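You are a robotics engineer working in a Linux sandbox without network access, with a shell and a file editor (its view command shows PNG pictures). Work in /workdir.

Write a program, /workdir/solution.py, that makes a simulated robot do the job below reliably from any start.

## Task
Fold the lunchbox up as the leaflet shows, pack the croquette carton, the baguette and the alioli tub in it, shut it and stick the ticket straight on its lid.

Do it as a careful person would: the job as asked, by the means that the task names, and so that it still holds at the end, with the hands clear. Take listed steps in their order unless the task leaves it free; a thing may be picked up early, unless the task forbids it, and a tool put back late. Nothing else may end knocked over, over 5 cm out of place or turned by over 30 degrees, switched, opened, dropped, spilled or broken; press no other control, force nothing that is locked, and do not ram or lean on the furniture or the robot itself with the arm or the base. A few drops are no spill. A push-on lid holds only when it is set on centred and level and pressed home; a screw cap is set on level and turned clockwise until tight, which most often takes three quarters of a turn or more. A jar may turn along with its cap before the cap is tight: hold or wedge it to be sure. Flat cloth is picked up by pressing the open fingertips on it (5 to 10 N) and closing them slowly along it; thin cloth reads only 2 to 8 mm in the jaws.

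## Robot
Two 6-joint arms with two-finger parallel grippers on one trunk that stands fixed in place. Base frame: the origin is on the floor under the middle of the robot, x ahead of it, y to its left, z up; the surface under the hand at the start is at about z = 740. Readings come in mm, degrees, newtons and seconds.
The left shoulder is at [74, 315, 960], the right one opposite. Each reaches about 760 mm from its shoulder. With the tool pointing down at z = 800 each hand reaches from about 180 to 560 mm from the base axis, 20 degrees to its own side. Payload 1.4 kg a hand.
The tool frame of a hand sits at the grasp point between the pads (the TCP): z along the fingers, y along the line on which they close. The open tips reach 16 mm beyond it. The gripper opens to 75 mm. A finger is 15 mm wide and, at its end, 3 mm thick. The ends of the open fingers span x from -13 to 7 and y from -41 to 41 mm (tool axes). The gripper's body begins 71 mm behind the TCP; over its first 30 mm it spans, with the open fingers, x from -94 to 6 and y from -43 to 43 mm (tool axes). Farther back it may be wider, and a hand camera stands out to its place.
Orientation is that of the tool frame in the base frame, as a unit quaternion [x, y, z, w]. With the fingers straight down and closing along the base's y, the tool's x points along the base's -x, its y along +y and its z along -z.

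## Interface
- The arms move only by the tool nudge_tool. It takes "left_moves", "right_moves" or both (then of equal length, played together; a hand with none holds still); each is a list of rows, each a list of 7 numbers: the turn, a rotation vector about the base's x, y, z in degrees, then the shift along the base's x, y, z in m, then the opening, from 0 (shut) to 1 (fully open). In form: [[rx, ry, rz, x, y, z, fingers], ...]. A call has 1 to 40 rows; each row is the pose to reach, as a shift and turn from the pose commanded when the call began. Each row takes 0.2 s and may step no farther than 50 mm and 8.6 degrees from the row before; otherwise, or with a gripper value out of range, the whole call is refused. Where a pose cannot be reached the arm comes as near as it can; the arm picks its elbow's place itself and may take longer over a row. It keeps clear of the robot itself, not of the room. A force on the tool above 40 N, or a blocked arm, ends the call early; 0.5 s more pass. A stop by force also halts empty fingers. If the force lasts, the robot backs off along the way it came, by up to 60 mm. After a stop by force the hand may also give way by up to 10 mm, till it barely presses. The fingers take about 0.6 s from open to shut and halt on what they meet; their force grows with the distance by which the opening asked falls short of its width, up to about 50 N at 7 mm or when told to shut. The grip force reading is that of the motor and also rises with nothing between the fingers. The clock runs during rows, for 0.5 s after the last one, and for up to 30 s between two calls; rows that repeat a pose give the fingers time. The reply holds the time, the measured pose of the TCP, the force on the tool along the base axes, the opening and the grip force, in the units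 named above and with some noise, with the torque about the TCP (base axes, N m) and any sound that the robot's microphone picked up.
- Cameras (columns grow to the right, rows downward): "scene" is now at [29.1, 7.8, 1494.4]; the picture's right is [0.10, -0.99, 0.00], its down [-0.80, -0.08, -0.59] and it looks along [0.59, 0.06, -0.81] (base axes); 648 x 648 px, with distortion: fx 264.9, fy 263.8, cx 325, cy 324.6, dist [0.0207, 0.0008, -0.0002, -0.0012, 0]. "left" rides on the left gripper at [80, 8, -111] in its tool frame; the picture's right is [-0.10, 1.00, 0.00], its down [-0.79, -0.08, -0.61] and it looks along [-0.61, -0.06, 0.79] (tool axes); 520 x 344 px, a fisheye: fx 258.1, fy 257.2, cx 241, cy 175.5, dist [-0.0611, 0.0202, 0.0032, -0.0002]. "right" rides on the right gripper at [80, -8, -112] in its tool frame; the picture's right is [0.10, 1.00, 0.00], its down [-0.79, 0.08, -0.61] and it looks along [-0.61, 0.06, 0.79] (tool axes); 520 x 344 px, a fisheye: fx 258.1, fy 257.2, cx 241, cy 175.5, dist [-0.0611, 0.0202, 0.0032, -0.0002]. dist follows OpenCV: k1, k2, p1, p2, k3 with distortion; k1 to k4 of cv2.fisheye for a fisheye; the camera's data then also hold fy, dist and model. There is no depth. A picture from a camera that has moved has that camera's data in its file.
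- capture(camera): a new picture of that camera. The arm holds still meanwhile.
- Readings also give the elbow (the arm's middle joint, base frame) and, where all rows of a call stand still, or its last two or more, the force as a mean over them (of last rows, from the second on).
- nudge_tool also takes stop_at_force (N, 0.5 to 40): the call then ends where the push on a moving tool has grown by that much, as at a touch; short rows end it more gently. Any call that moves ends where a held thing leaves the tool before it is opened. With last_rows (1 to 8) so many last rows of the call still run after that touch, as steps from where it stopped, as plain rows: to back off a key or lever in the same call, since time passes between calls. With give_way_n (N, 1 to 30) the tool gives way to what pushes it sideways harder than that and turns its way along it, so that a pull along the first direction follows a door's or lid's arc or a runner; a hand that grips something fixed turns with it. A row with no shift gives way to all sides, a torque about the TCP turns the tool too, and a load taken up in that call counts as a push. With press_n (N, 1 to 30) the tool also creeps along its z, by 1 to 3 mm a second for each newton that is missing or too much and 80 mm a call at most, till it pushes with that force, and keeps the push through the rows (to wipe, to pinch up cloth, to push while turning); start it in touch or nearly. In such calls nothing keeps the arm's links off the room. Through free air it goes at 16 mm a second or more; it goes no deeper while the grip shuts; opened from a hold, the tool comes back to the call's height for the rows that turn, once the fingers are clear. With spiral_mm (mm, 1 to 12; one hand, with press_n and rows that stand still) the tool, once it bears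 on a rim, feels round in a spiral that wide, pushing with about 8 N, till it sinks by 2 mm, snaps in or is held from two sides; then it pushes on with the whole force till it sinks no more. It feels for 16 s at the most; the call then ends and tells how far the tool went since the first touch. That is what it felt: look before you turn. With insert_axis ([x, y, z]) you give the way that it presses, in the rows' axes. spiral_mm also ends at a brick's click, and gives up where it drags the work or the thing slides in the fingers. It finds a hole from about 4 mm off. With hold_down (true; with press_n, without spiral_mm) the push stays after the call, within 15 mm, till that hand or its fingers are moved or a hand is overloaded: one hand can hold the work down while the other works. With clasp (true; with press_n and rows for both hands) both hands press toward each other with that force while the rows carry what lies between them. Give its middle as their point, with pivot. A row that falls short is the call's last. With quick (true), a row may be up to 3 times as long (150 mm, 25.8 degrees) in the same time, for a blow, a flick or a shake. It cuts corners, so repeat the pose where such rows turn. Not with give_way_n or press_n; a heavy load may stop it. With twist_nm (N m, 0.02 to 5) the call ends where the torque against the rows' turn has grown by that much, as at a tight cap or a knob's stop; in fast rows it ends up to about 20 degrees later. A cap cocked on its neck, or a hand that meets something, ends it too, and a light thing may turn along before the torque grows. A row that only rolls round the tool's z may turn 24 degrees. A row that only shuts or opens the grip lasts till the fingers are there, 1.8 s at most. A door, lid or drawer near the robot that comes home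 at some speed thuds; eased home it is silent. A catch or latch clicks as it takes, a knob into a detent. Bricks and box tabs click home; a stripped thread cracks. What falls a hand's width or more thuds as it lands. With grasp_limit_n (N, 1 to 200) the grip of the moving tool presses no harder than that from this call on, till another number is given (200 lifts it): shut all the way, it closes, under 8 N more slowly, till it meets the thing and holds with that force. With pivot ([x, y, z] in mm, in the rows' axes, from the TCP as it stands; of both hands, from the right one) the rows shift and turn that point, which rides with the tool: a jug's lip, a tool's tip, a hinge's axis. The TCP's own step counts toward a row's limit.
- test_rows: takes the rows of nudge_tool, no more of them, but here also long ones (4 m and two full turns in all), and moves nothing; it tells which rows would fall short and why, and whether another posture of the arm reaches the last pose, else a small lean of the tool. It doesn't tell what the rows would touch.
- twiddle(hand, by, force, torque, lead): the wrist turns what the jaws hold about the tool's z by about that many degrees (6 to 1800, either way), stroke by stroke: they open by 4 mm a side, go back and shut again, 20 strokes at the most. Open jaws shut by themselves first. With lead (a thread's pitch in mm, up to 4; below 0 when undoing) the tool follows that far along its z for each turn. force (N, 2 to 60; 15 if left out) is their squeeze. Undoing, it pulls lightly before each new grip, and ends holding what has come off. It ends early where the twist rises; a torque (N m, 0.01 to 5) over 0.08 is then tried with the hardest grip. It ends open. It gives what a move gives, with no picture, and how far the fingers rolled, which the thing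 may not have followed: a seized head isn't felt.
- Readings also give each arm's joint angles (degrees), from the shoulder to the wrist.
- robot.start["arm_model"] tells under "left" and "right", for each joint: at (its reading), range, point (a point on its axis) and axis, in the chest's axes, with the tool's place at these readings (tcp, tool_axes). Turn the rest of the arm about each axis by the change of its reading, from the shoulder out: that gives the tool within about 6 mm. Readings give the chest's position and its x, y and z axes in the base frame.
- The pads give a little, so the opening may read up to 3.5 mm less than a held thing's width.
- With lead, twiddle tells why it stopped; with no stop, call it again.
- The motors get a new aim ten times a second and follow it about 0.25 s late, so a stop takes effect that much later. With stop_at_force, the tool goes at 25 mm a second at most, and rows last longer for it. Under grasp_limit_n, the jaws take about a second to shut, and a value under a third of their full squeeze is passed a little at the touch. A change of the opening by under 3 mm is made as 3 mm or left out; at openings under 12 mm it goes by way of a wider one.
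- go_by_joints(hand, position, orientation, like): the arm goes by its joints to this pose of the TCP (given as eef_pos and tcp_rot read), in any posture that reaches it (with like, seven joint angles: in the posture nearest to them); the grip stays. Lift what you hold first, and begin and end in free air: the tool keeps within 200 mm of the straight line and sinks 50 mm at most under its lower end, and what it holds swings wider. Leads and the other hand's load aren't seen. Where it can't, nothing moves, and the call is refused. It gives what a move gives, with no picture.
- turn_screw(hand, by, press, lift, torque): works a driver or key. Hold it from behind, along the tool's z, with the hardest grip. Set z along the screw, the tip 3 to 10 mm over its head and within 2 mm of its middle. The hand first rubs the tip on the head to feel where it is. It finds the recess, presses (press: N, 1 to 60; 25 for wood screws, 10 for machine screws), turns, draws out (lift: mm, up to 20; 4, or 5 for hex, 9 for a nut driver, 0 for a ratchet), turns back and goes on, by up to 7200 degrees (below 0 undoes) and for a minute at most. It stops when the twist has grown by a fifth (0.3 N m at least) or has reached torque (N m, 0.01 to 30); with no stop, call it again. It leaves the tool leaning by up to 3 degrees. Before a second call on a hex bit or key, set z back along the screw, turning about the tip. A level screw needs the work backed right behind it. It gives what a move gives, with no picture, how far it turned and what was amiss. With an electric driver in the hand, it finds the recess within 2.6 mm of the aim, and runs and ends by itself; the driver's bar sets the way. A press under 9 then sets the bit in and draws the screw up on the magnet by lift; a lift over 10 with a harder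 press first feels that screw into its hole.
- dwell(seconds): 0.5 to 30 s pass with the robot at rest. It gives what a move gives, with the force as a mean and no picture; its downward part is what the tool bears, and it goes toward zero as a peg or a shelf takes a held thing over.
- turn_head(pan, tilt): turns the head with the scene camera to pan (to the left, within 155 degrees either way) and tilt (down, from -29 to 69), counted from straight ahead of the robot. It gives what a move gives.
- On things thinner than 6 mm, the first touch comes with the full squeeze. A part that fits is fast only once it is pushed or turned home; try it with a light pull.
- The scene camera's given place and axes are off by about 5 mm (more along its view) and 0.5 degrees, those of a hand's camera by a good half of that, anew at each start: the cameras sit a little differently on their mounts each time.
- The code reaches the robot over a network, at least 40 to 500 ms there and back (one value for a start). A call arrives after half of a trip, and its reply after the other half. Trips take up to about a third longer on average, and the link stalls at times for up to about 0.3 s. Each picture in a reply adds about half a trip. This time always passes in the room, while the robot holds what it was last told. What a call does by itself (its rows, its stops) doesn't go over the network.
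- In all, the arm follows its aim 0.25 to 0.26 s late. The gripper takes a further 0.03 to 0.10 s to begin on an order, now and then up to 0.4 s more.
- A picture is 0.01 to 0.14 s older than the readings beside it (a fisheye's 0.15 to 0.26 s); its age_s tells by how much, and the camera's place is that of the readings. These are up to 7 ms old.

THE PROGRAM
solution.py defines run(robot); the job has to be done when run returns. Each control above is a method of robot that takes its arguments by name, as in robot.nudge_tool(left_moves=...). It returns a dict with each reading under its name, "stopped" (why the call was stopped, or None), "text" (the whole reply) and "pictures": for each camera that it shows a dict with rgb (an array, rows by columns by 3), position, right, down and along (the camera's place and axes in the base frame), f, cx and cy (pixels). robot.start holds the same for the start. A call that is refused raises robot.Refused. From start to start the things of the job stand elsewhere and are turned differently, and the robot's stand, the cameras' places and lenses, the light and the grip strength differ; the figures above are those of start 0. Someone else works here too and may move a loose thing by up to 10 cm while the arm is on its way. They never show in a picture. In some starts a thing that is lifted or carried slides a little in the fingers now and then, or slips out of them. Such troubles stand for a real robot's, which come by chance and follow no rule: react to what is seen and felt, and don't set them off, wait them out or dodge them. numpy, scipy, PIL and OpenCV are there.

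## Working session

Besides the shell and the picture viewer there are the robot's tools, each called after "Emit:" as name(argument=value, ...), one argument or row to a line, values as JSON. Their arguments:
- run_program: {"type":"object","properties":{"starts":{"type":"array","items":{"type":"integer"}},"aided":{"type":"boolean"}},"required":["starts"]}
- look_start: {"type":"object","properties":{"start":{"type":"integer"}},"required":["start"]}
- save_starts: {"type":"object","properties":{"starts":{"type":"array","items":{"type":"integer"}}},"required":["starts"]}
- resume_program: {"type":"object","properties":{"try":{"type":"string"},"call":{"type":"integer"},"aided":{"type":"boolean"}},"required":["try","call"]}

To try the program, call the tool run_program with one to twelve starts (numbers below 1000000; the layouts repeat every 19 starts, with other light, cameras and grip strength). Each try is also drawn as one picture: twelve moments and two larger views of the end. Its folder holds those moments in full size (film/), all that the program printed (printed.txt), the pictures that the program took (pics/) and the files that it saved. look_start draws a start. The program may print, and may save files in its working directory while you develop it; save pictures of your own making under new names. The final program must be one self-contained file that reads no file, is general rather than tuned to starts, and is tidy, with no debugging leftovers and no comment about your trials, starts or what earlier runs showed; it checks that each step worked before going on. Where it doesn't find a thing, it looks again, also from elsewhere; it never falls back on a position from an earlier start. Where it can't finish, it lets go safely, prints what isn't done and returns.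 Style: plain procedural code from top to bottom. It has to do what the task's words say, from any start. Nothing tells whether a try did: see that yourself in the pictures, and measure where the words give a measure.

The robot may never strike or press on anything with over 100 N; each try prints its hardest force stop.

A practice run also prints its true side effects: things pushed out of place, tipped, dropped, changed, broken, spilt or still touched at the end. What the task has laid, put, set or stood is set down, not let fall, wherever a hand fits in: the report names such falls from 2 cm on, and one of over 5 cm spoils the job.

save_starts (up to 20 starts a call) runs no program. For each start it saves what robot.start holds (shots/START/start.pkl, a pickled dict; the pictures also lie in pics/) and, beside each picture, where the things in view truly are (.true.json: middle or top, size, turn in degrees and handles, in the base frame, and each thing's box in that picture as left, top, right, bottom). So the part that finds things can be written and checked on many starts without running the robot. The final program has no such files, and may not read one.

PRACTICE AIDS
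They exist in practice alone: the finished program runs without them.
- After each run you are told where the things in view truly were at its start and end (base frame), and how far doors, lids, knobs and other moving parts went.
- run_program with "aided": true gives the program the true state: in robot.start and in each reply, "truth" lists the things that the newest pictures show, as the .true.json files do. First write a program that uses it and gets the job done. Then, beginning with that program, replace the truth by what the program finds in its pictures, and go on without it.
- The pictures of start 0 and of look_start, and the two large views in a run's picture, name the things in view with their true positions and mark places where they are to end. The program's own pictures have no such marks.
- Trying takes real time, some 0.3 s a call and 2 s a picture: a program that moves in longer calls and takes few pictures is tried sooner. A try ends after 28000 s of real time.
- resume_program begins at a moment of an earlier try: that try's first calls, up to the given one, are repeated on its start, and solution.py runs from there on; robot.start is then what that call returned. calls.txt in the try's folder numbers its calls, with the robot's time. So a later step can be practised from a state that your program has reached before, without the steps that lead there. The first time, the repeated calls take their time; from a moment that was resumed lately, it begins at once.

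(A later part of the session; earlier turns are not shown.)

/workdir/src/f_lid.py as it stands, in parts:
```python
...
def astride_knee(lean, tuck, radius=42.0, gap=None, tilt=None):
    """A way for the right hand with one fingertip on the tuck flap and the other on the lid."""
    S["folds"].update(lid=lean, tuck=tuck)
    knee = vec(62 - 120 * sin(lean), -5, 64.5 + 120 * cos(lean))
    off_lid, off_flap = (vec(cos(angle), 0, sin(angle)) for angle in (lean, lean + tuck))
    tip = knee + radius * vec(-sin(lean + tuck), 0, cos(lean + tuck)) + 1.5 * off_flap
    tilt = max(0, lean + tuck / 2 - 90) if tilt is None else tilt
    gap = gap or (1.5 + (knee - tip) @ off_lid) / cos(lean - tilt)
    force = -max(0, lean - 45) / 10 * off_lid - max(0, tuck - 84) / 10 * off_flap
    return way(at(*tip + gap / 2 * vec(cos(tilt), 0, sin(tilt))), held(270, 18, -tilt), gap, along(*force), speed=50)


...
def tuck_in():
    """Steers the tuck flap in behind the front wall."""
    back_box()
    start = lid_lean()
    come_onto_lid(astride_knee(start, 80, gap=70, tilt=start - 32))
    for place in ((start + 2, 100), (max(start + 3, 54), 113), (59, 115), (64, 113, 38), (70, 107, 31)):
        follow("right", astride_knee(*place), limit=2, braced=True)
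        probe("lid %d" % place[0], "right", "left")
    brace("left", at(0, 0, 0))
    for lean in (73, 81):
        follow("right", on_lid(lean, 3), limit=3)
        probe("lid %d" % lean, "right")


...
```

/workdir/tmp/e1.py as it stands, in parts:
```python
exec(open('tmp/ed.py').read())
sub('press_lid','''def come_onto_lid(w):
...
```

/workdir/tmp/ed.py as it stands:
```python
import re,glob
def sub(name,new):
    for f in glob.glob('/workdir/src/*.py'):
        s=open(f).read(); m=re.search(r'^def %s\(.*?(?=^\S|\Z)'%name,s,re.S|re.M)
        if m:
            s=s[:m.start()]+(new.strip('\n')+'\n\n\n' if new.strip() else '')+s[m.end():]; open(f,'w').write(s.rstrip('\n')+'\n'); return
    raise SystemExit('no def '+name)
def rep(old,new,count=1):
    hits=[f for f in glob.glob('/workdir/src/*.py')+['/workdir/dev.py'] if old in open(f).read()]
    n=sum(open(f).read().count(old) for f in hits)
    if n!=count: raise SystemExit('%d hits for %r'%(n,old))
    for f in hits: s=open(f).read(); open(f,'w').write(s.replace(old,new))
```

Emit:
resume_program(
  try="096_start30",
  call=912,
  aided=true,
)

```text
start 30: the program ran to its end; ended at 1388 s after 32 calls; force stops 1, the hardest at 40 N; side effects: none; picture: runs/097_start30/film.png
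truly, at the start (base frame, mm): lunchbox middle [245.0, -22.0, 741.0], turned -99.0 degrees; croquette carton middle [585.0, 176.0, 756.0], turned -87.0 degrees; lunchbox inside top [249.0, -22.0, 743.0], turned -99.0 degrees; baguette middle [432.0, 222.0, 755.0], turned -143.0 degrees; alioli tub middle [680.0, 321.0, 762.0], turned -172.0 degrees; ticket middle [513.0, -351.0, 815.0], turned -51.0 degrees; lunchbox left inner wall middle [276.0, 180.0, 741.0], turned to 0.0 degrees (shut 90.0, open 0.0); lunchbox left wall top middle [271.0, 146.0, 741.0], turned to 0.0 degrees (shut 90.0, open 0.0); lunchbox left back ear middle [355.0, 90.0, 741.0], turned to 0.0 degrees (shut 90.0, open 0.0); lunchbox left outer wall middle [266.0, 112.0, 741.0], turned to 0.0 degrees (shut 90.0, open 0.0); lunchbox right outer wall middle [225.0, -155.0, 741.0], turned to 0.0 degrees (shut 90.0, open 0.0); lunchbox left lid wing middle [446.0, 64.0, 741.0], turned to 0.0 degrees (shut 90.0, open 0.0); lunchbox right back ear middle [317.0, -162.0, 741.0], turned to 0.0 degrees (shut 90.0, open 0.0); lunchbox back wall middle [337.0, -36.0, 741.0], turned to -0.0 degrees (shut 90.0, open 0.0); lunchbox left front ear middle [174.0, 118.0, 741.0], turned to -0.0 degrees (shut 90.0, open 0.0); lunchbox right wall top middle [220.0, -190.0, 741.0], turned to 0.0 degrees (shut 90.0, open 0.0)
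truly, at the end (base frame, mm): ticket middle [513.0, -351.0, 815.0], turned -51.0 degrees; lunchbox left wall top middle [380.0, 102.0, 804.0], turned to 92.8 degrees (shut 90.0, open 0.0); lunchbox right wall top middle [386.0, -98.0, 804.0], turned to 93.0 degrees (shut 90.0, open 0.0); lunchbox left lid wing middle [381.0, 94.0, 779.0], turned to 89.0 degrees (shut 90.0, open 0.0); lunchbox left outer wall middle [380.0, 105.0, 773.0], turned to 89.6 degrees (shut 90.0, open 0.0); lunchbox right lid wing middle [387.0, -90.0, 779.0], turned to 89.0 degrees (shut 90.0, open 0.0); lunchbox right outer wall middle [386.0, -102.0, 773.0], turned to 89.6 degrees (shut 90.0, open 0.0); lunchbox left inner wall middle [381.0, 98.0, 773.0], turned to 86.5 degrees (shut 90.0, open 0.0); lunchbox right inner wall middle [386.0, -94.0, 773.0], turned to 86.3 degrees (shut 90.0, open 0.0); lunchbox lid middle [384.0, 2.0, 802.0], turned to 91.3 degrees (shut 90.0, open 0.0); lunchbox back wall middle [444.0, 4.0, 773.0], turned to 90.9 degrees (shut 90.0, open 0.0); lunchbox front wall middle [322.0, 0.0, 773.0], turned to 89.4 degrees (shut 90.0, open 0.0); label feeder middle [546.0, -324.0, 777.0], turned -51.0 degrees; leaflet middle [767.0, -78.0, 873.0], turned -91.0 degrees
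truly, parts that move: lunchbox left inner wall turns from 90 (shut) to 0 (open) degrees: 0 at the start, 0 to 103.3 on the way, 86.5 at the end; lunchbox left wall top turns from 90 (shut) to 0 (open) degrees: 0 at the start, 0 to 98.6 on the way, 92.8 at the end; lunchbox left back ear turns from 90 (shut) to 0 (open) degrees: 0 at the start, 0 to 172 on the way, 89.6 at the end; lunchbox left outer wall turns from 90 (shut) to 0 (open) degrees: 0 at the start, 0 to 90.4 on the way, 89.6 at the end; lunchbox right outer wall turns from 90 (shut) to 0 (open) degrees: 0 at the start, 0 to 90.4 on the way, 89.6 at the end; lunchbox left lid wing turns from 90 (shut) to 0 (open) degrees: 0 at the start, -1.8 to 149.2 on the way, 89 at the end; lunchbox right back ear turns from 90 (shut) to 0 (open) degrees: 0 at the start, 0 to 172 on the way, 89.6 at the end; lunchbox back wall turns from 90 (shut) to 0 (open) degrees: -0 at the start, -0 to 91.2 on the way, 90.9 at the end
END last step 20
```

```bash
cd /workdir && python3 tmp/lg.py '097_start30' 19 60
```

```text
## 097_start30
===== 19 shut the lid #912
backed #915 l [64,10,48]e[0,0,0] r0F[1,0,0] g 0.0 | [-2,0,0] LI86 LT93 LW88 lid45 RW88 tuck75
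look e0 #919 [412,2,3] moved [-2,0,0] q0.76 | ERR [0,0,0] lid+4 left wing-4 right wing-5 LW84 lid50 RI87 RT93 RW83
in box bag[34,-18] y1 z18 t0 cro[-15,-28] y-1 z19 t0 ali[-9,58] y10 z25 t0
astride #921 r [-32,-8,126]e[-4,-3,-2] r1F[-1,0,2] g 69.9 | LW88 lid47 RW88 tuck80
lid 50 #924 r [-25,-8,113]e[0,-3,3] r1F[-3,-2,0] g 56.0 l [66,9,49]e[0,-1,0] r0F[1,0,0] g 0.0 | tuck99
lid 54 #925 r [-23,-8,101]e[0,-3,-2] r1F[-1,0,1] g 49.3 l [64,9,49]e[-2,-1,1] r1F[4,0,-2] g 0.0 | [-1,1,0] lid57 tuck115
lid 59 #926 r [-25,-6,93]e[1,-1,-2] r1F[0,1,0] g 46.1 l [64,8,50]e[-2,-2,2] r1F[1,1,-2] g 0.0 | [-1,1,0] lid60 tuck120
lid 64 #927 r [-28,-5,91]e[2,0,1] r0F[0,0,1] g 43.5 l [64,8,51]e[-2,-2,2] r1F[2,0,-1] g 0.0 | [-2,1,0]
lid 70 #928 r [-33,-2,87]e[4,3,1] r1F[2,1,2] g 37.4 l [62,8,51]e[-4,-2,3] r2F[-1,0,-1] g 0.0 | [-5,2,0] lid66 tuck128
lid 73 #931 r [-64,-7,82]e[-5,-2,-1] r1F[2,0,2] g 66.4 | [-15,-1,-2] lid69 tuck103
lid 81 #933 r [-68,-8,69]e[-5,-3,-1] r1F[1,2,3] g 66.4 | [-16,-1,-2] lid79 tuck99
lid 89 #935 r [-67,-8,55]e[-3,-4,-2] r2F[-2,-1,4] g 66.1 | [-16,-1,-2] lid89 tuck90
pressed #936 r [-72,-9,49]e[-8,-4,-7] r3F[-1,1,18] g 66.7 | [-16,-1,-2]
look e1 #944 [396,1,2] moved [-16,-1,-2] q0.94 | ERR [-1,0,0] left wing-5 right wing-6 LW84 RW83
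in box cro[-14,-28] y-0 z19 t0
```

```bash
cd /workdir && python3 - <<'EOF'
exec(open('tmp/ed.py').read())
rep('max(0, tuck - 84) / 10','max(0, tuck - 87) / 12')
rep('((start + 2, 100), (max(start + 3, 54), 113), (59, 115), (64, 113, 38), (70, 107, 31))','((start + 2, 100), (max(start + 3, 54), 112), (59, 113), (64, 110, 38), (70, 104, 31))')
EOF
python3 mk.py --cheat look,survey,things,spot && OMP_NUM_THREADS=1 python3 tmp/mock.py 9 | tail -5; python3 mk.py
```

```text
#1686 the right side sprang open
#1736 the left side sprang open
#1781 the left side sprang open
#1826 the left side sprang open
9 2538.000000000021
```

Emit:
run_program(
  starts=[100,101,102,103,104,105,106,107,108,109,110,111],
  aided=true,
)

```text
start 100: the program ran to its end; ended at 956 s after 654 calls; force stops 0; side effects: none; picture: runs/098_start100/film.png
truly, at the start (base frame, mm): lunchbox middle [352.0, 15.0, 741.0], turned -94.0 degrees; croquette carton middle [649.0, 224.0, 756.0], turned -86.0 degrees; lunchbox inside top [356.0, 14.0, 743.0], turned -94.0 degrees; baguette middle [661.0, 353.0, 755.0], turned 151.0 degrees; alioli tub middle [465.0, 390.0, 762.0], turned 42.0 degrees; ticket middle [598.0, -298.0, 815.0], turned -98.0 degrees; lunchbox right front ear middle [252.0, -107.0, 741.0], turned to -0.0 degrees (shut 90.0, open 0.0); lunchbox left inner wall middle [365.0, 218.0, 741.0], turned to 0.0 degrees (shut 90.0, open 0.0); lunchbox front wall middle [260.0, 21.0, 741.0], turned to 0.0 degrees (shut 90.0, open 0.0); lunchbox right outer wall middle [343.0, -120.0, 741.0], turned to 0.0 degrees (shut 90.0, open 0.0); lunchbox left wall top middle [363.0, 184.0, 741.0], turned to 0.0 degrees (shut 90.0, open 0.0); lunchbox right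 wall top middle [341.0, -155.0, 741.0], turned to 0.0 degrees (shut 90.0, open 0.0); lunchbox left front ear middle [269.0, 148.0, 741.0], turned to -0.0 degrees (shut 90.0, open 0.0); lunchbox left outer wall middle [361.0, 149.0, 741.0], turned to 0.0 degrees (shut 90.0, open 0.0); lunchbox right inner wall middle [339.0, -189.0, 741.0], turned to 0.0 degrees (shut 90.0, open 0.0); lunchbox right back ear middle [435.0, -119.0, 741.0], turned to 0.0 degrees (shut 90.0, open 0.0)
truly, at the end (base frame, mm): lunchbox middle [396.0, -7.0, 741.0], turned -90.0 degrees; croquette carton middle [440.0, 269.0, 756.0], turned -87.0 degrees; lunchbox inside top [400.0, -7.0, 743.0], turned -90.0 degrees; baguette middle [432.0, -22.0, 758.0], turned 92.0 degrees; alioli tub middle [465.0, 390.0, 762.0], turned 42.0 degrees; ticket middle [598.0, -298.0, 815.0], turned -98.0 degrees; lunchbox left lid wing middle [459.0, 109.0, 865.0], turned to 0.0 degrees (shut 90.0, open 0.0); lunchbox right lid wing middle [460.0, -122.0, 865.0], turned to 0.0 degrees (shut 90.0, open 0.0); lunchbox left wall top middle [396.0, 93.0, 804.0], turned to 91.5 degrees (shut 90.0, open 0.0); lunchbox right wall top middle [397.0, -107.0, 804.0], turned to 93.1 degrees (shut 90.0, open 0.0); lunchbox left outer wall middle [396.0, 97.0, 773.0], turned to 89.6 degrees (shut 90.0, open 0.0); lunchbox right outer wall middle [397.0, -110.0, 773.0], turned to 89.6 degrees (shut 90.0, open 0.0); lunchbox left inner wall middle [396.0, 89.0, 773.0], turned to 87.9 degrees (shut 90.0, open 0.0); lunchbox right inner wall middle [397.0, -103.0, 773.0], turned to 86.2 degrees (shut 90.0, open 0.0)
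truly, parts that move: lunchbox right front ear turns from 90 (shut) to 0 (open) degrees: -0 at the start, -0 to 172 on the way, 89.5 at the end; lunchbox left inner wall turns from 90 (shut) to 0 (open) degrees: 0 at the start, 0 to 109.5 on the way, 87.9 at the end; lunchbox front wall turns from 90 (shut) to 0 (open) degrees: 0 at the start, 0 to 127.8 on the way, 90.2 at the end; lunchbox right outer wall turns from 90 (shut) to 0 (open) degrees: 0 at the start, 0 to 90.4 on the way, 89.6 at the end; lunchbox left wall top turns from 90 (shut) to 0 (open) degrees: 0 at the start, 0 to 98.5 on the way, 91.5 at the end; lunchbox right wall top turns from 90 (shut) to 0 (open) degrees: 0 at the start, 0 to 98.9 on the way, 93.1 at the end; lunchbox left front ear turns from 90 (shut) to 0 (open) degrees: -0 at the start, -0 to 170.3 on the way, 89.5 at the end; lunchbox left outer wall turns from 90 (shut) to 0 (open) degrees: 0 at the start, 0 to 90.4 on the way, 89.6 at the end
#552 pack the croquette carton: the croquette carton has moved
#597 pack the croquette carton: the croquette carton has moved
#641 pack the croquette carton: something slipped out of the fingers
#643 pack the croquette carton: something slipped out of the fingers
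#643 Not done: pack the croquette carton, pack the alioli tub, fold the lid's flaps, crease the lid, shut the lid, stick the ticket on, press the lid home

start 101: the program ran to its end; ended at 1295 s after 1002 calls; force stops 1, the hardest at 40 N; side effects: none; picture: runs/098_start101/film.png
truly, at the start (base frame, mm): lunchbox middle [313.0, -139.0, 741.0], turned -78.0 degrees; croquette carton middle [693.0, 183.0, 756.0], turned -104.0 degrees; lunchbox inside top [317.0, -138.0, 743.0], turned -78.0 degrees; baguette middle [461.0, 197.0, 755.0], turned -85.0 degrees; alioli tub middle [425.0, 331.0, 762.0], turned 35.0 degrees; ticket middle [395.0, -450.0, 815.0], turned -113.0 degrees; lunchbox back wall middle [404.0, -120.0, 741.0], turned to -0.0 degrees (shut 90.0, open 0.0); lunchbox front wall middle [222.0, -158.0, 741.0], turned to 0.0 degrees (shut 90.0, open 0.0); lunchbox left outer wall middle [286.0, -7.0, 741.0], turned to 0.0 degrees (shut 90.0, open 0.0); lunchbox left back ear middle [377.0, 4.0, 741.0], turned to 0.0 degrees (shut 90.0, open 0.0); lunchbox left front ear middle [198.0, -33.0, 741.0], turned to -0.0 degrees (shut 90.0, open 0.0); lunchbox left wall top middle [279.0, 27.0, 741.0], turned to 0.0 degrees (shut 90.0, open 0.0); lunchbox right outer wall middle [341.0, -271.0, 741.0], turned to 0.0 degrees (shut 90.0, open 0.0); lunchbox right back ear middle [429.0, -245.0, 741.0], turned to 0.0 degrees (shut 90.0, open 0.0); lunchbox right front ear middle [249.0, -282.0, 741.0], turned to -0.0 degrees (shut 90.0, open 0.0); lunchbox left inner wall middle [272.0, 61.0, 741.0], turned to 0.0 degrees (shut 90.0, open 0.0)
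truly, at the end (base frame, mm): ticket middle [393.0, -31.0, 804.0], turned -89.0 degrees; label feeder middle [434.0, -467.0, 777.0], turned -113.0 degrees; lunchbox right wall top middle [396.0, -112.0, 804.0], turned to 92.4 degrees (shut 90.0, open 0.0); lunchbox left wall top middle [387.0, 89.0, 804.0], turned to 92.8 degrees (shut 90.0, open 0.0); lunchbox right outer wall middle [396.0, -115.0, 773.0], turned to 89.6 degrees (shut 90.0, open 0.0); lunchbox left outer wall middle [387.0, 92.0, 773.0], turned to 89.6 degrees (shut 90.0, open 0.0); lunchbox right inner wall middle [396.0, -108.0, 773.0], turned to 87.0 degrees (shut 90.0, open 0.0); lunchbox right lid wing middle [396.0, -104.0, 779.0], turned to 89.0 degrees (shut 90.0, open 0.0); lunchbox left inner wall middle [388.0, 85.0, 773.0], turned to 86.5 degrees (shut 90.0, open 0.0); lunchbox left lid wing middle [388.0, 81.0, 779.0], turned to 89.0 degrees (shut 90.0, open 0.0)
truly, parts that move: lunchbox back wall turns from 90 (shut) to 0 (open) degrees: -0 at the start, -0 to 91.2 on the way, 91.1 at the end; lunchbox front wall turns from 90 (shut) to 0 (open) degrees: 0 at the start, 0 to 125.4 on the way, 89.3 at the end; lunchbox left outer wall turns from 90 (shut) to 0 (open) degrees: 0 at the start, 0 to 90.4 on the way, 89.6 at the end; lunchbox left back ear turns from 90 (shut) to 0 (open) degrees: 0 at the start, 0 to 172 on the way, 89.6 at the end; lunchbox left front ear turns from 90 (shut) to 0 (open) degrees: -0 at the start, -0 to 170.2 on the way, 89.5 at the end; lunchbox left wall top turns from 90 (shut) to 0 (open) degrees: 0 at the start, 0 to 98.7 on the way, 92.8 at the end; lunchbox right outer wall turns from 90 (shut) to 0 (open) degrees: 0 at the start, 0 to 90.4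 on the way, 89.6 at the end; lunchbox right back ear turns from 90 (shut) to 0 (open) degrees: 0 at the start, 0 to 172 on the way, 89.7 at the end
#563 pack the baguette: the baguette has moved

start 102: the program ran to its end; ended at 1332 s after 995 calls; force stops 0; side effects: none; picture: runs/098_start102/film.png
truly, at the start (base frame, mm): lunchbox middle [400.0, -27.0, 741.0], turned -106.0 degrees; croquette carton middle [625.0, 211.0, 756.0], turned 168.0 degrees; lunchbox inside top [404.0, -28.0, 743.0], turned -106.0 degrees; baguette middle [545.0, 323.0, 755.0], turned 168.0 degrees; alioli tub middle [486.0, 490.0, 762.0], turned -43.0 degrees; ticket middle [486.0, -320.0, 815.0], turned -81.0 degrees; lunchbox front wall middle [311.0, -1.0, 741.0], turned to 0.0 degrees (shut 90.0, open 0.0); lunchbox right front ear middle [277.0, -124.0, 741.0], turned to -0.0 degrees (shut 90.0, open 0.0); lunchbox right outer wall middle [363.0, -157.0, 741.0], turned to 0.0 degrees (shut 90.0, open 0.0); lunchbox right wall top middle [354.0, -190.0, 741.0], turned to 0.0 degrees (shut 90.0, open 0.0); lunchbox right inner wall middle [344.0, -223.0, 741.0], turned to 0.0 degrees (shut 90.0, open 0.0); lunchbox left front ear middle [347.0, 121.0, 741.0], turned to -0.0 degrees (shut 90.0, open 0.0); lunchbox right back ear middle [453.0, -174.0, 741.0], turned to 0.0 degrees (shut 90.0, open 0.0); lunchbox back wall middle [490.0, -52.0, 741.0], turned to -0.0 degrees (shut 90.0, open 0.0); lunchbox left outer wall middle [437.0, 103.0, 741.0], turned to 0.0 degrees (shut 90.0, open 0.0); lunchbox left wall top middle [447.0, 137.0, 741.0], turned to 0.0 degrees (shut 90.0, open 0.0)
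truly, at the end (base frame, mm): ticket middle [394.0, -25.0, 804.0], turned -90.0 degrees; label feeder middle [528.0, -314.0, 777.0], turned -81.0 degrees; lunchbox left wall top middle [390.0, 98.0, 804.0], turned to 93.0 degrees (shut 90.0, open 0.0); lunchbox right wall top middle [392.0, -102.0, 804.0], turned to 93.3 degrees (shut 90.0, open 0.0); lunchbox left outer wall middle [390.0, 101.0, 773.0], turned to 89.6 degrees (shut 90.0, open 0.0); lunchbox right outer wall middle [392.0, -106.0, 773.0], turned to 89.6 degrees (shut 90.0, open 0.0); lunchbox left inner wall middle [390.0, 94.0, 773.0], turned to 86.3 degrees (shut 90.0, open 0.0); lunchbox left lid wing middle [390.0, 90.0, 779.0], turned to 89.0 degrees (shut 90.0, open 0.0); lunchbox right inner wall middle [392.0, -99.0, 773.0], turned to 86.0 degrees (shut 90.0, open 0.0); lunchbox right lid wing middle [393.0, -95.0, 779.0], turned to 89.0 degrees (shut 90.0, open 0.0)
truly, parts that move: lunchbox front wall turns from 90 (shut) to 0 (open) degrees: 0 at the start, 0 to 126.6 on the way, 89.2 at the end; lunchbox right front ear turns from 90 (shut) to 0 (open) degrees: -0 at the start, -0 to 172 on the way, 89.5 at the end; lunchbox right outer wall turns from 90 (shut) to 0 (open) degrees: 0 at the start, 0 to 90.4 on the way, 89.6 at the end; lunchbox right wall top turns from 90 (shut) to 0 (open) degrees: 0 at the start, 0 to 98.9 on the way, 93.3 at the end; lunchbox right inner wall turns from 90 (shut) to 0 (open) degrees: 0 at the start, 0 to 105.6 on the way, 86 at the end; lunchbox left front ear turns from 90 (shut) to 0 (open) degrees: -0 at the start, -0.4 to 172 on the way, 89.5 at the end; lunchbox right back ear turns from 90 (shut) to 0 (open) degrees: 0 at the start, 0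 to 172 on the way, 89.6 at the end; lunchbox back wall turns from 90 (shut) to 0 (open) degrees: -0 at the start, -0 to 91.2 on the way, 91.2 at the end
#628 pack the croquette carton: something slipped out of the fingers
#659 pack the croquette carton: the croquette carton has moved

start 103: the program ran to its end; ended at 1312 s after 1015 calls; force stops 0; side effects: none; picture: runs/098_start103/film.png
truly, at the start (base frame, mm): lunchbox middle [432.0, -19.0, 741.0], turned -64.0 degrees; croquette carton middle [712.0, 230.0, 756.0], turned -166.0 degrees; lunchbox inside top [435.0, -17.0, 743.0], turned -64.0 degrees; baguette middle [501.0, 314.0, 755.0], turned -2.0 degrees; alioli tub middle [672.0, 366.0, 762.0], turned -1.0 degrees; ticket middle [652.0, -394.0, 815.0], turned -103.0 degrees; lunchbox front wall middle [348.0, -59.0, 741.0], turned to 0.0 degrees (shut 90.0, open 0.0); lunchbox right front ear middle [404.0, -173.0, 741.0], turned to -0.0 degrees (shut 90.0, open 0.0); lunchbox left inner wall middle [343.0, 165.0, 741.0], turned to 0.0 degrees (shut 90.0, open 0.0); lunchbox left front ear middle [294.0, 57.0, 741.0], turned to -0.0 degrees (shut 90.0, open 0.0); lunchbox left wall top middle [358.0, 134.0, 741.0], turned to 0.0 degrees (shut 90.0, open 0.0); lunchbox right outer wall middle [490.0, -140.0, 741.0], turned to 0.0 degrees (shut 90.0, open 0.0); lunchbox left outer wall middle [373.0, 103.0, 741.0], turned to 0.0 degrees (shut 90.0, open 0.0); lunchbox right wall top middle [505.0, -172.0, 741.0], turned to 0.0 degrees (shut 90.0, open 0.0); lunchbox left back ear middle [459.0, 136.0, 741.0], turned to 0.0 degrees (shut 90.0, open 0.0); lunchbox right inner wall middle [520.0, -203.0, 741.0], turned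 to 0.0 degrees (shut 90.0, open 0.0)
truly, at the end (base frame, mm): ticket middle [407.0, -36.0, 804.0], turned -97.0 degrees; lunchbox right wall top middle [395.0, -114.0, 804.0], turned to 92.4 degrees (shut 90.0, open 0.0); lunchbox right outer wall middle [394.0, -118.0, 773.0], turned to 89.6 degrees (shut 90.0, open 0.0); lunchbox right inner wall middle [395.0, -110.0, 773.0], turned to 86.9 degrees (shut 90.0, open 0.0); lunchbox right lid wing middle [395.0, -106.0, 779.0], turned to 89.0 degrees (shut 90.0, open 0.0); lunchbox left wall top middle [409.0, 86.0, 804.0], turned to 93.2 degrees (shut 90.0, open 0.0); lunchbox left outer wall middle [409.0, 89.0, 773.0], turned to 89.6 degrees (shut 90.0, open 0.0); lunchbox left inner wall middle [409.0, 82.0, 773.0], turned to 86.1 degrees (shut 90.0, open 0.0); lunchbox left lid wing middle [409.0, 78.0, 779.0], turned to 89.0 degrees (shut 90.0, open 0.0)
truly, parts that move: lunchbox front wall turns from 90 (shut) to 0 (open) degrees: 0 at the start, 0 to 126.1 on the way, 89.2 at the end; lunchbox right front ear turns from 90 (shut) to 0 (open) degrees: -0 at the start, -0 to 171.9 on the way, 89.5 at the end; lunchbox left inner wall turns from 90 (shut) to 0 (open) degrees: 0 at the start, 0 to 107.7 on the way, 86.1 at the end; lunchbox left front ear turns from 90 (shut) to 0 (open) degrees: -0 at the start, -0 to 170.2 on the way, 89.5 at the end; lunchbox left wall top turns from 90 (shut) to 0 (open) degrees: 0 at the start, 0 to 99.4 on the way, 93.2 at the end; lunchbox right outer wall turns from 90 (shut) to 0 (open) degrees: 0 at the start, 0 to 90.4 on the way, 89.6 at the end; lunchbox left outer wall turns from 90 (shut) to 0 (open) degrees: 0 at the start, 0 to 90.4 on the way, 89.6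 at the end; lunchbox right wall top turns from 90 (shut) to 0 (open) degrees: 0 at the start, 0 to 99.6 on the way, 92.4 at the end
#511 the left side sprang open
#543 the left side sprang open

start 104: the program ran to its end; ended at 1555 s after 903 calls; force stops 0; side effects: none; picture: runs/098_start104/film.png
truly, at the start (base frame, mm): lunchbox middle [322.0, -9.0, 741.0], turned -73.0 degrees; croquette carton middle [490.0, 334.0, 756.0], turned -24.0 degrees; lunchbox inside top [326.0, -7.0, 743.0], turned -73.0 degrees; baguette middle [499.0, 514.0, 755.0], turned 124.0 degrees; alioli tub middle [621.0, 377.0, 762.0], turned -119.0 degrees; ticket middle [533.0, -311.0, 815.0], turned -74.0 degrees; lunchbox front wall middle [234.0, -36.0, 741.0], turned to 0.0 degrees (shut 90.0, open 0.0); lunchbox right front ear middle [272.0, -157.0, 741.0], turned to -0.0 degrees (shut 90.0, open 0.0); lunchbox left back ear middle [373.0, 140.0, 741.0], turned to 0.0 degrees (shut 90.0, open 0.0); lunchbox left inner wall middle [263.0, 187.0, 741.0], turned to 0.0 degrees (shut 90.0, open 0.0); lunchbox right outer wall middle [362.0, -138.0, 741.0], turned to 0.0 degrees (shut 90.0, open 0.0); lunchbox left wall top middle [273.0, 154.0, 741.0], turned to 0.0 degrees (shut 90.0, open 0.0); lunchbox left front ear middle [197.0, 87.0, 741.0], turned to -0.0 degrees (shut 90.0, open 0.0); lunchbox left lid wing middle [466.0, 156.0, 741.0], turned to 0.0 degrees (shut 90.0, open 0.0); lunchbox back wall middle [411.0, 19.0, 741.0], turned to -0.0 degrees (shut 90.0, open 0.0); lunchbox left outer wall middle [283.0, 121.0, 741.0], turned to 0.0 degrees (shut 90.0, open 0.0)
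truly, at the end (base frame, mm): ticket middle [399.0, -27.0, 804.0], turned -87.0 degrees; lunchbox right wall top middle [399.0, -106.0, 804.0], turned to 90.7 degrees (shut 90.0, open 0.0); lunchbox left wall top middle [391.0, 95.0, 804.0], turned to 93.1 degrees (shut 90.0, open 0.0); label feeder middle [574.0, -299.0, 777.0], turned -74.0 degrees; lunchbox right outer wall middle [399.0, -109.0, 773.0], turned to 89.6 degrees (shut 90.0, open 0.0); lunchbox left outer wall middle [391.0, 98.0, 773.0], turned to 89.6 degrees (shut 90.0, open 0.0); lunchbox right inner wall middle [399.0, -102.0, 773.0], turned to 88.6 degrees (shut 90.0, open 0.0); lunchbox right lid wing middle [399.0, -98.0, 779.0], turned to 89.1 degrees (shut 90.0, open 0.0); lunchbox left inner wall middle [391.0, 91.0, 773.0], turned to 86.2 degrees (shut 90.0, open 0.0); lunchbox left lid wing middle [391.0, 87.0, 779.0], turned to 89.0 degrees (shut 90.0, open 0.0)
truly, parts that move: lunchbox front wall turns from 90 (shut) to 0 (open) degrees: 0 at the start, 0 to 126.5 on the way, 89.2 at the end; lunchbox right front ear turns from 90 (shut) to 0 (open) degrees: -0 at the start, -0 to 172 on the way, 89.5 at the end; lunchbox left back ear turns from 90 (shut) to 0 (open) degrees: 0 at the start, 0 to 172 on the way, 89.7 at the end; lunchbox left inner wall turns from 90 (shut) to 0 (open) degrees: 0 at the start, 0 to 109.7 on the way, 86.2 at the end; lunchbox right outer wall turns from 90 (shut) to 0 (open) degrees: 0 at the start, 0 to 90.4 on the way, 89.6 at the end; lunchbox left wall top turns from 90 (shut) to 0 (open) degrees: 0 at the start, 0 to 98.4 on the way, 93.1 at the end; lunchbox left front ear turns from 90 (shut) to 0 (open) degrees: -0 at the start, -0.3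 to 172 on the way, 89.5 at the end; lunchbox left lid wing turns from 90 (shut) to 0 (open) degrees: 0 at the start, -1.9 to 150.9 on the way, 89 at the end
#800 shut the lid: it did not take

start 105: the program ran to its end; ended at 1139 s after 747 calls; force stops 0; side effects: none; picture: runs/098_start105/film.png
truly, at the start (base frame, mm): lunchbox middle [305.0, 19.0, 741.0], turned -100.0 degrees; croquette carton middle [444.0, 442.0, 756.0], turned -89.0 degrees; lunchbox inside top [309.0, 18.0, 743.0], turned -100.0 degrees; baguette middle [527.0, 272.0, 755.0], turned -91.0 degrees; alioli tub middle [591.0, 484.0, 762.0], turned 149.0 degrees; ticket middle [360.0, -396.0, 815.0], turned -82.0 degrees; lunchbox right outer wall middle [281.0, -114.0, 741.0], turned to 0.0 degrees (shut 90.0, open 0.0); lunchbox right front ear middle [192.0, -90.0, 741.0], turned to -0.0 degrees (shut 90.0, open 0.0); lunchbox right wall top middle [275.0, -148.0, 741.0], turned to 0.0 degrees (shut 90.0, open 0.0); lunchbox front wall middle [213.0, 35.0, 741.0], turned to 0.0 degrees (shut 90.0, open 0.0); lunchbox right back ear middle [373.0, -123.0, 741.0], turned to 0.0 degrees (shut 90.0, open 0.0); lunchbox right inner wall middle [269.0, -182.0, 741.0], turned to 0.0 degrees (shut 90.0, open 0.0); lunchbox back wall middle [396.0, 3.0, 741.0], turned to -0.0 degrees (shut 90.0, open 0.0); lunchbox right lid wing middle [467.0, -127.0, 741.0], turned to 0.0 degrees (shut 90.0, open 0.0); lunchbox left outer wall middle [328.0, 152.0, 741.0], turned to 0.0 degrees (shut 90.0, open 0.0); lunchbox lid middle [486.0, -13.0, 741.0], turned to -0.0 degrees (shut 90.0, open 0.0)
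truly, at the end (base frame, mm): lunchbox middle [395.0, -7.0, 741.0], turned -90.0 degrees; croquette carton middle [444.0, 442.0, 756.0], turned -89.0 degrees; lunchbox inside top [399.0, -7.0, 743.0], turned -90.0 degrees; baguette middle [597.0, 323.0, 755.0], turned -92.0 degrees; alioli tub middle [591.0, 484.0, 762.0], turned 149.0 degrees; ticket middle [360.0, -396.0, 815.0], turned -82.0 degrees; label feeder middle [403.0, -390.0, 777.0], turned -82.0 degrees; lunchbox left lid wing middle [458.0, 109.0, 865.0], turned to 0.0 degrees (shut 90.0, open 0.0); lunchbox right lid wing middle [459.0, -122.0, 865.0], turned to 0.0 degrees (shut 90.0, open 0.0); lunchbox left wall top middle [395.0, 93.0, 804.0], turned to 93.7 degrees (shut 90.0, open 0.0); lunchbox right wall top middle [396.0, -107.0, 804.0], turned to 90.9 degrees (shut 90.0, open 0.0); lunchbox left outer wall middle [395.0, 96.0, 773.0], turned to 89.6 degrees (shut 90.0, open 0.0); lunchbox right outer wall middle [396.0, -111.0, 773.0], turned to 89.6 degrees (shut 90.0, open 0.0); lunchbox left inner wall middle [395.0, 89.0, 773.0], turned to 85.7 degrees (shut 90.0, open 0.0); lunchbox right inner wall middle [396.0, -104.0, 773.0], turned to 88.4 degrees (shut 90.0, open 0.0)
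truly, parts that move: lunchbox right outer wall turns from 90 (shut) to 0 (open) degrees: 0 at the start, 0 to 90.4 on the way, 89.6 at the end; lunchbox right front ear turns from 90 (shut) to 0 (open) degrees: -0 at the start, -0 to 172 on the way, 89.5 at the end; lunchbox right wall top turns from 90 (shut) to 0 (open) degrees: 0 at the start, 0 to 99.7 on the way, 90.9 at the end; lunchbox front wall turns from 90 (shut) to 0 (open) degrees: 0 at the start, 0 to 127.5 on the way, 89.3 at the end; lunchbox right back ear turns from 90 (shut) to 0 (open) degrees: 0 at the start, 0 to 172 on the way, 89.6 at the end; lunchbox right inner wall turns from 90 (shut) to 0 (open) degrees: 0 at the start, 0 to 109.3 on the way, 88.4 at the end; lunchbox back wall turns from 90 (shut) to 0 (open) degrees: -0 at the start, -0 to 89.3 on the way, 89.3 at the end; lunchbox right lid wing turns from 90 (shut) to 0 (open) degrees: 0 at the start, 0 to 0 on the way, 0 at the end
#481 pack the baguette: the baguette has moved
#565 pack the baguette: the baguette is out of reach
#652 pack the baguette: the baguette is out of reach
#740 pack the baguette: the baguette is out of reach
#740 Not done: pack the baguette, pack the croquette carton, pack the alioli tub, fold the lid's flaps, crease the lid, shut the lid, stick the ticket on, press the lid home

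start 106: the program ran to its end; ended at 1359 s after 975 calls; force stops 0; side effects: none; picture: runs/098_start106/film.png
truly, at the start (base frame, mm): lunchbox middle [245.0, -22.0, 741.0], turned -99.0 degrees; croquette carton middle [585.0, 176.0, 756.0], turned -87.0 degrees; lunchbox inside top [249.0, -22.0, 743.0], turned -99.0 degrees; baguette middle [432.0, 222.0, 755.0], turned -143.0 degrees; alioli tub middle [680.0, 321.0, 762.0], turned -172.0 degrees; ticket middle [513.0, -351.0, 815.0], turned -51.0 degrees; lunchbox back wall middle [337.0, -36.0, 741.0], turned to -0.0 degrees (shut 90.0, open 0.0); lunchbox right outer wall middle [225.0, -155.0, 741.0], turned to 0.0 degrees (shut 90.0, open 0.0); lunchbox right back ear middle [317.0, -162.0, 741.0], turned to 0.0 degrees (shut 90.0, open 0.0); lunchbox right wall top middle [220.0, -190.0, 741.0], turned to 0.0 degrees (shut 90.0, open 0.0); lunchbox front wall middle [154.0, -8.0, 741.0], turned to 0.0 degrees (shut 90.0, open 0.0); lunchbox right front ear middle [135.0, -134.0, 741.0], turned to -0.0 degrees (shut 90.0, open 0.0); lunchbox right inner wall middle [215.0, -224.0, 741.0], turned to 0.0 degrees (shut 90.0, open 0.0); lunchbox lid middle [428.0, -50.0, 741.0], turned to -0.0 degrees (shut 90.0, open 0.0); lunchbox right lid wing middle [411.0, -164.0, 741.0], turned to 0.0 degrees (shut 90.0, open 0.0); lunchbox left outer wall middle [266.0, 112.0, 741.0], turned to 0.0 degrees (shut 90.0, open 0.0)
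truly, at the end (base frame, mm): ticket middle [399.0, -28.0, 804.0], turned -90.0 degrees; label feeder middle [546.0, -324.0, 777.0], turned -51.0 degrees; lunchbox left wall top middle [391.0, 94.0, 804.0], turned to 92.8 degrees (shut 90.0, open 0.0); lunchbox right wall top middle [395.0, -106.0, 804.0], turned to 93.3 degrees (shut 90.0, open 0.0); lunchbox left outer wall middle [391.0, 98.0, 773.0], turned to 89.6 degrees (shut 90.0, open 0.0); lunchbox right outer wall middle [395.0, -109.0, 773.0], turned to 89.6 degrees (shut 90.0, open 0.0); lunchbox left inner wall middle [391.0, 91.0, 773.0], turned to 86.6 degrees (shut 90.0, open 0.0); lunchbox left lid wing middle [392.0, 87.0, 779.0], turned to 89.0 degrees (shut 90.0, open 0.0); lunchbox right inner wall middle [394.0, -102.0, 773.0], turned to 86.1 degrees (shut 90.0, open 0.0); lunchbox right lid wing middle [395.0, -98.0, 779.0], turned to 89.0 degrees (shut 90.0, open 0.0)
truly, parts that move: lunchbox back wall turns from 90 (shut) to 0 (open) degrees: -0 at the start, -0 to 91.2 on the way, 91.1 at the end; lunchbox right outer wall turns from 90 (shut) to 0 (open) degrees: 0 at the start, 0 to 90.4 on the way, 89.6 at the end; lunchbox right back ear turns from 90 (shut) to 0 (open) degrees: 0 at the start, 0 to 172 on the way, 89.5 at the end; lunchbox right wall top turns from 90 (shut) to 0 (open) degrees: 0 at the start, 0 to 98.1 on the way, 93.3 at the end; lunchbox front wall turns from 90 (shut) to 0 (open) degrees: 0 at the start, 0 to 130.7 on the way, 89.3 at the end; lunchbox right front ear turns from 90 (shut) to 0 (open) degrees: -0 at the start, -0 to 172 on the way, 89.5 at the end; lunchbox right inner wall turns from 90 (shut) to 0 (open) degrees: 0 at the start, 0 to 100.8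 on the way, 86.1 at the end; lunchbox lid turns from 90 (shut) to 0 (open) degrees: -0 at the start, -2.5 to 91.2 on the way, 91.1 at the end

start 107: the program ran to its end; ended at 1348 s after 1005 calls; force stops 1, the hardest at 40 N; side effects: none; picture: runs/098_start107/film.png
truly, at the start (base frame, mm): lunchbox middle [314.0, -50.0, 741.0], turned -73.0 degrees; croquette carton middle [390.0, 237.0, 756.0], turned 104.0 degrees; lunchbox inside top [318.0, -49.0, 743.0], turned -73.0 degrees; baguette middle [579.0, 191.0, 755.0], turned 179.0 degrees; alioli tub middle [527.0, 262.0, 762.0], turned 164.0 degrees; ticket middle [551.0, -406.0, 815.0], turned -118.0 degrees; lunchbox right outer wall middle [354.0, -179.0, 741.0], turned to 0.0 degrees (shut 90.0, open 0.0); lunchbox right front ear middle [264.0, -198.0, 741.0], turned to -0.0 degrees (shut 90.0, open 0.0); lunchbox front wall middle [226.0, -77.0, 741.0], turned to 0.0 degrees (shut 90.0, open 0.0); lunchbox right wall top middle [364.0, -212.0, 741.0], turned to 0.0 degrees (shut 90.0, open 0.0); lunchbox right inner wall middle [374.0, -245.0, 741.0], turned to 0.0 degrees (shut 90.0, open 0.0); lunchbox right back ear middle [439.0, -145.0, 741.0], turned to 0.0 degrees (shut 90.0, open 0.0); lunchbox back wall middle [404.0, -23.0, 741.0], turned to -0.0 degrees (shut 90.0, open 0.0); lunchbox left front ear middle [190.0, 45.0, 741.0], turned to -0.0 degrees (shut 90.0, open 0.0); lunchbox left outer wall middle [275.0, 79.0, 741.0], turned to 0.0 degrees (shut 90.0, open 0.0); lunchbox right lid wing middle [525.0, -107.0, 741.0], turned to 0.0 degrees (shut 90.0, open 0.0)
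truly, at the end (base frame, mm): ticket middle [392.0, -23.0, 804.0], turned -87.0 degrees; lunchbox right wall top middle [392.0, -101.0, 804.0], turned to 93.2 degrees (shut 90.0, open 0.0); label feeder middle [589.0, -426.0, 777.0], turned -118.0 degrees; lunchbox left wall top middle [386.0, 99.0, 804.0], turned to 93.5 degrees (shut 90.0, open 0.0); lunchbox right outer wall middle [392.0, -104.0, 773.0], turned to 89.6 degrees (shut 90.0, open 0.0); lunchbox left outer wall middle [386.0, 103.0, 773.0], turned to 89.6 degrees (shut 90.0, open 0.0); lunchbox right inner wall middle [392.0, -97.0, 773.0], turned to 86.2 degrees (shut 90.0, open 0.0); lunchbox right lid wing middle [392.0, -93.0, 779.0], turned to 89.0 degrees (shut 90.0, open 0.0); lunchbox left inner wall middle [386.0, 96.0, 773.0], turned to 85.8 degrees (shut 90.0, open 0.0); lunchbox left lid wing middle [387.0, 92.0, 779.0], turned to 89.0 degrees (shut 90.0, open 0.0)
truly, parts that move: lunchbox right outer wall turns from 90 (shut) to 0 (open) degrees: 0 at the start, 0 to 90.4 on the way, 89.6 at the end; lunchbox right front ear turns from 90 (shut) to 0 (open) degrees: -0 at the start, -0 to 172 on the way, 89.5 at the end; lunchbox front wall turns from 90 (shut) to 0 (open) degrees: 0 at the start, 0 to 125.3 on the way, 89.2 at the end; lunchbox right wall top turns from 90 (shut) to 0 (open) degrees: 0 at the start, 0 to 98.8 on the way, 93.2 at the end; lunchbox right inner wall turns from 90 (shut) to 0 (open) degrees: 0 at the start, 0 to 106.1 on the way, 86.2 at the end; lunchbox right back ear turns from 90 (shut) to 0 (open) degrees: 0 at the start, 0 to 172 on the way, 89.5 at the end; lunchbox back wall turns from 90 (shut) to 0 (open) degrees: -0 at the start, -0 to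 91.2 on the way, 91.2 at the end; lunchbox left front ear turns from 90 (shut) to 0 (open) degrees: -0 at the start, -0 to 172 on the way, 89.5 at the end
#78 make room: the croquette carton has moved

start 108: the program ran to its end; ended at 1478 s after 1009 calls; force stops 1, the hardest at 51 N; side effects: none; picture: runs/098_start108/film.png
truly, at the start (base frame, mm): lunchbox middle [439.0, -112.0, 741.0], turned -116.0 degrees; croquette carton middle [623.0, 165.0, 756.0], turned -178.0 degrees; lunchbox inside top [443.0, -114.0, 743.0], turned -116.0 degrees; baguette middle [639.0, 89.0, 755.0], turned 174.0 degrees; alioli tub middle [430.0, 330.0, 762.0], turned 98.0 degrees; ticket middle [528.0, -492.0, 815.0], turned -66.0 degrees; lunchbox right front ear middle [300.0, -185.0, 741.0], turned to -0.0 degrees (shut 90.0, open 0.0); lunchbox front wall middle [356.0, -71.0, 741.0], turned to 0.0 degrees (shut 90.0, open 0.0); lunchbox right outer wall middle [379.0, -233.0, 741.0], turned to 0.0 degrees (shut 90.0, open 0.0); lunchbox left front ear middle [414.0, 43.0, 741.0], turned to -0.0 degrees (shut 90.0, open 0.0); lunchbox right wall top middle [364.0, -264.0, 741.0], turned to 0.0 degrees (shut 90.0, open 0.0); lunchbox right inner wall middle [348.0, -295.0, 741.0], turned to 0.0 degrees (shut 90.0, open 0.0); lunchbox right back ear middle [465.0, -267.0, 741.0], turned to 0.0 degrees (shut 90.0, open 0.0); lunchbox left outer wall middle [499.0, 9.0, 741.0], turned to 0.0 degrees (shut 90.0, open 0.0); lunchbox left wall top middle [515.0, 40.0, 741.0], turned to 0.0 degrees (shut 90.0, open 0.0); lunchbox back wall middle [523.0, -154.0, 741.0], turned to -0.0 degrees (shut 90.0, open 0.0)
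truly, at the end (base frame, mm): ticket middle [396.0, -30.0, 804.0], turned -89.0 degrees; label feeder middle [566.0, -474.0, 777.0], turned -66.0 degrees; lunchbox left wall top middle [390.0, 93.0, 804.0], turned to 93.2 degrees (shut 90.0, open 0.0); lunchbox right wall top middle [393.0, -107.0, 805.0], turned to 89.2 degrees (shut 90.0, open 0.0); lunchbox left outer wall middle [390.0, 96.0, 773.0], turned to 89.6 degrees (shut 90.0, open 0.0); lunchbox right outer wall middle [393.0, -111.0, 773.0], turned to 89.6 degrees (shut 90.0, open 0.0); lunchbox left inner wall middle [390.0, 89.0, 773.0], turned to 86.1 degrees (shut 90.0, open 0.0); lunchbox right inner wall middle [393.0, -104.0, 774.0], turned to 90.2 degrees (shut 90.0, open 0.0); lunchbox left lid wing middle [390.0, 85.0, 779.0], turned to 89.0 degrees (shut 90.0, open 0.0)
truly, parts that move: lunchbox right front ear turns from 90 (shut) to 0 (open) degrees: -0 at the start, -0 to 172 on the way, 89.5 at the end; lunchbox front wall turns from 90 (shut) to 0 (open) degrees: 0 at the start, 0 to 123.3 on the way, 89.3 at the end; lunchbox right outer wall turns from 90 (shut) to 0 (open) degrees: 0 at the start, 0 to 90.4 on the way, 89.6 at the end; lunchbox left front ear turns from 90 (shut) to 0 (open) degrees: -0 at the start, -0 to 172 on the way, 89.5 at the end; lunchbox right wall top turns from 90 (shut) to 0 (open) degrees: 0 at the start, 0 to 99 on the way, 89.2 at the end; lunchbox right inner wall turns from 90 (shut) to 0 (open) degrees: 0 at the start, -0.3 to 109.4 on the way, 90.2 at the end; lunchbox right back ear turns from 90 (shut) to 0 (open) degrees: 0 at the start, 0 to 172 on the way, 89.7 at the end; lunchbox left outer wall turns from 90 (shut) to 0 (open) degrees: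 0 at the start, 0 to 90.4 on the way, 89.6 at the end
#111 make room: the baguette has moved
#631 pack the baguette: something slipped out of the fingers

start 109: the program ran to its end; ended at 1176 s after 866 calls; force stops 0; side effects: none; picture: runs/098_start109/film.png
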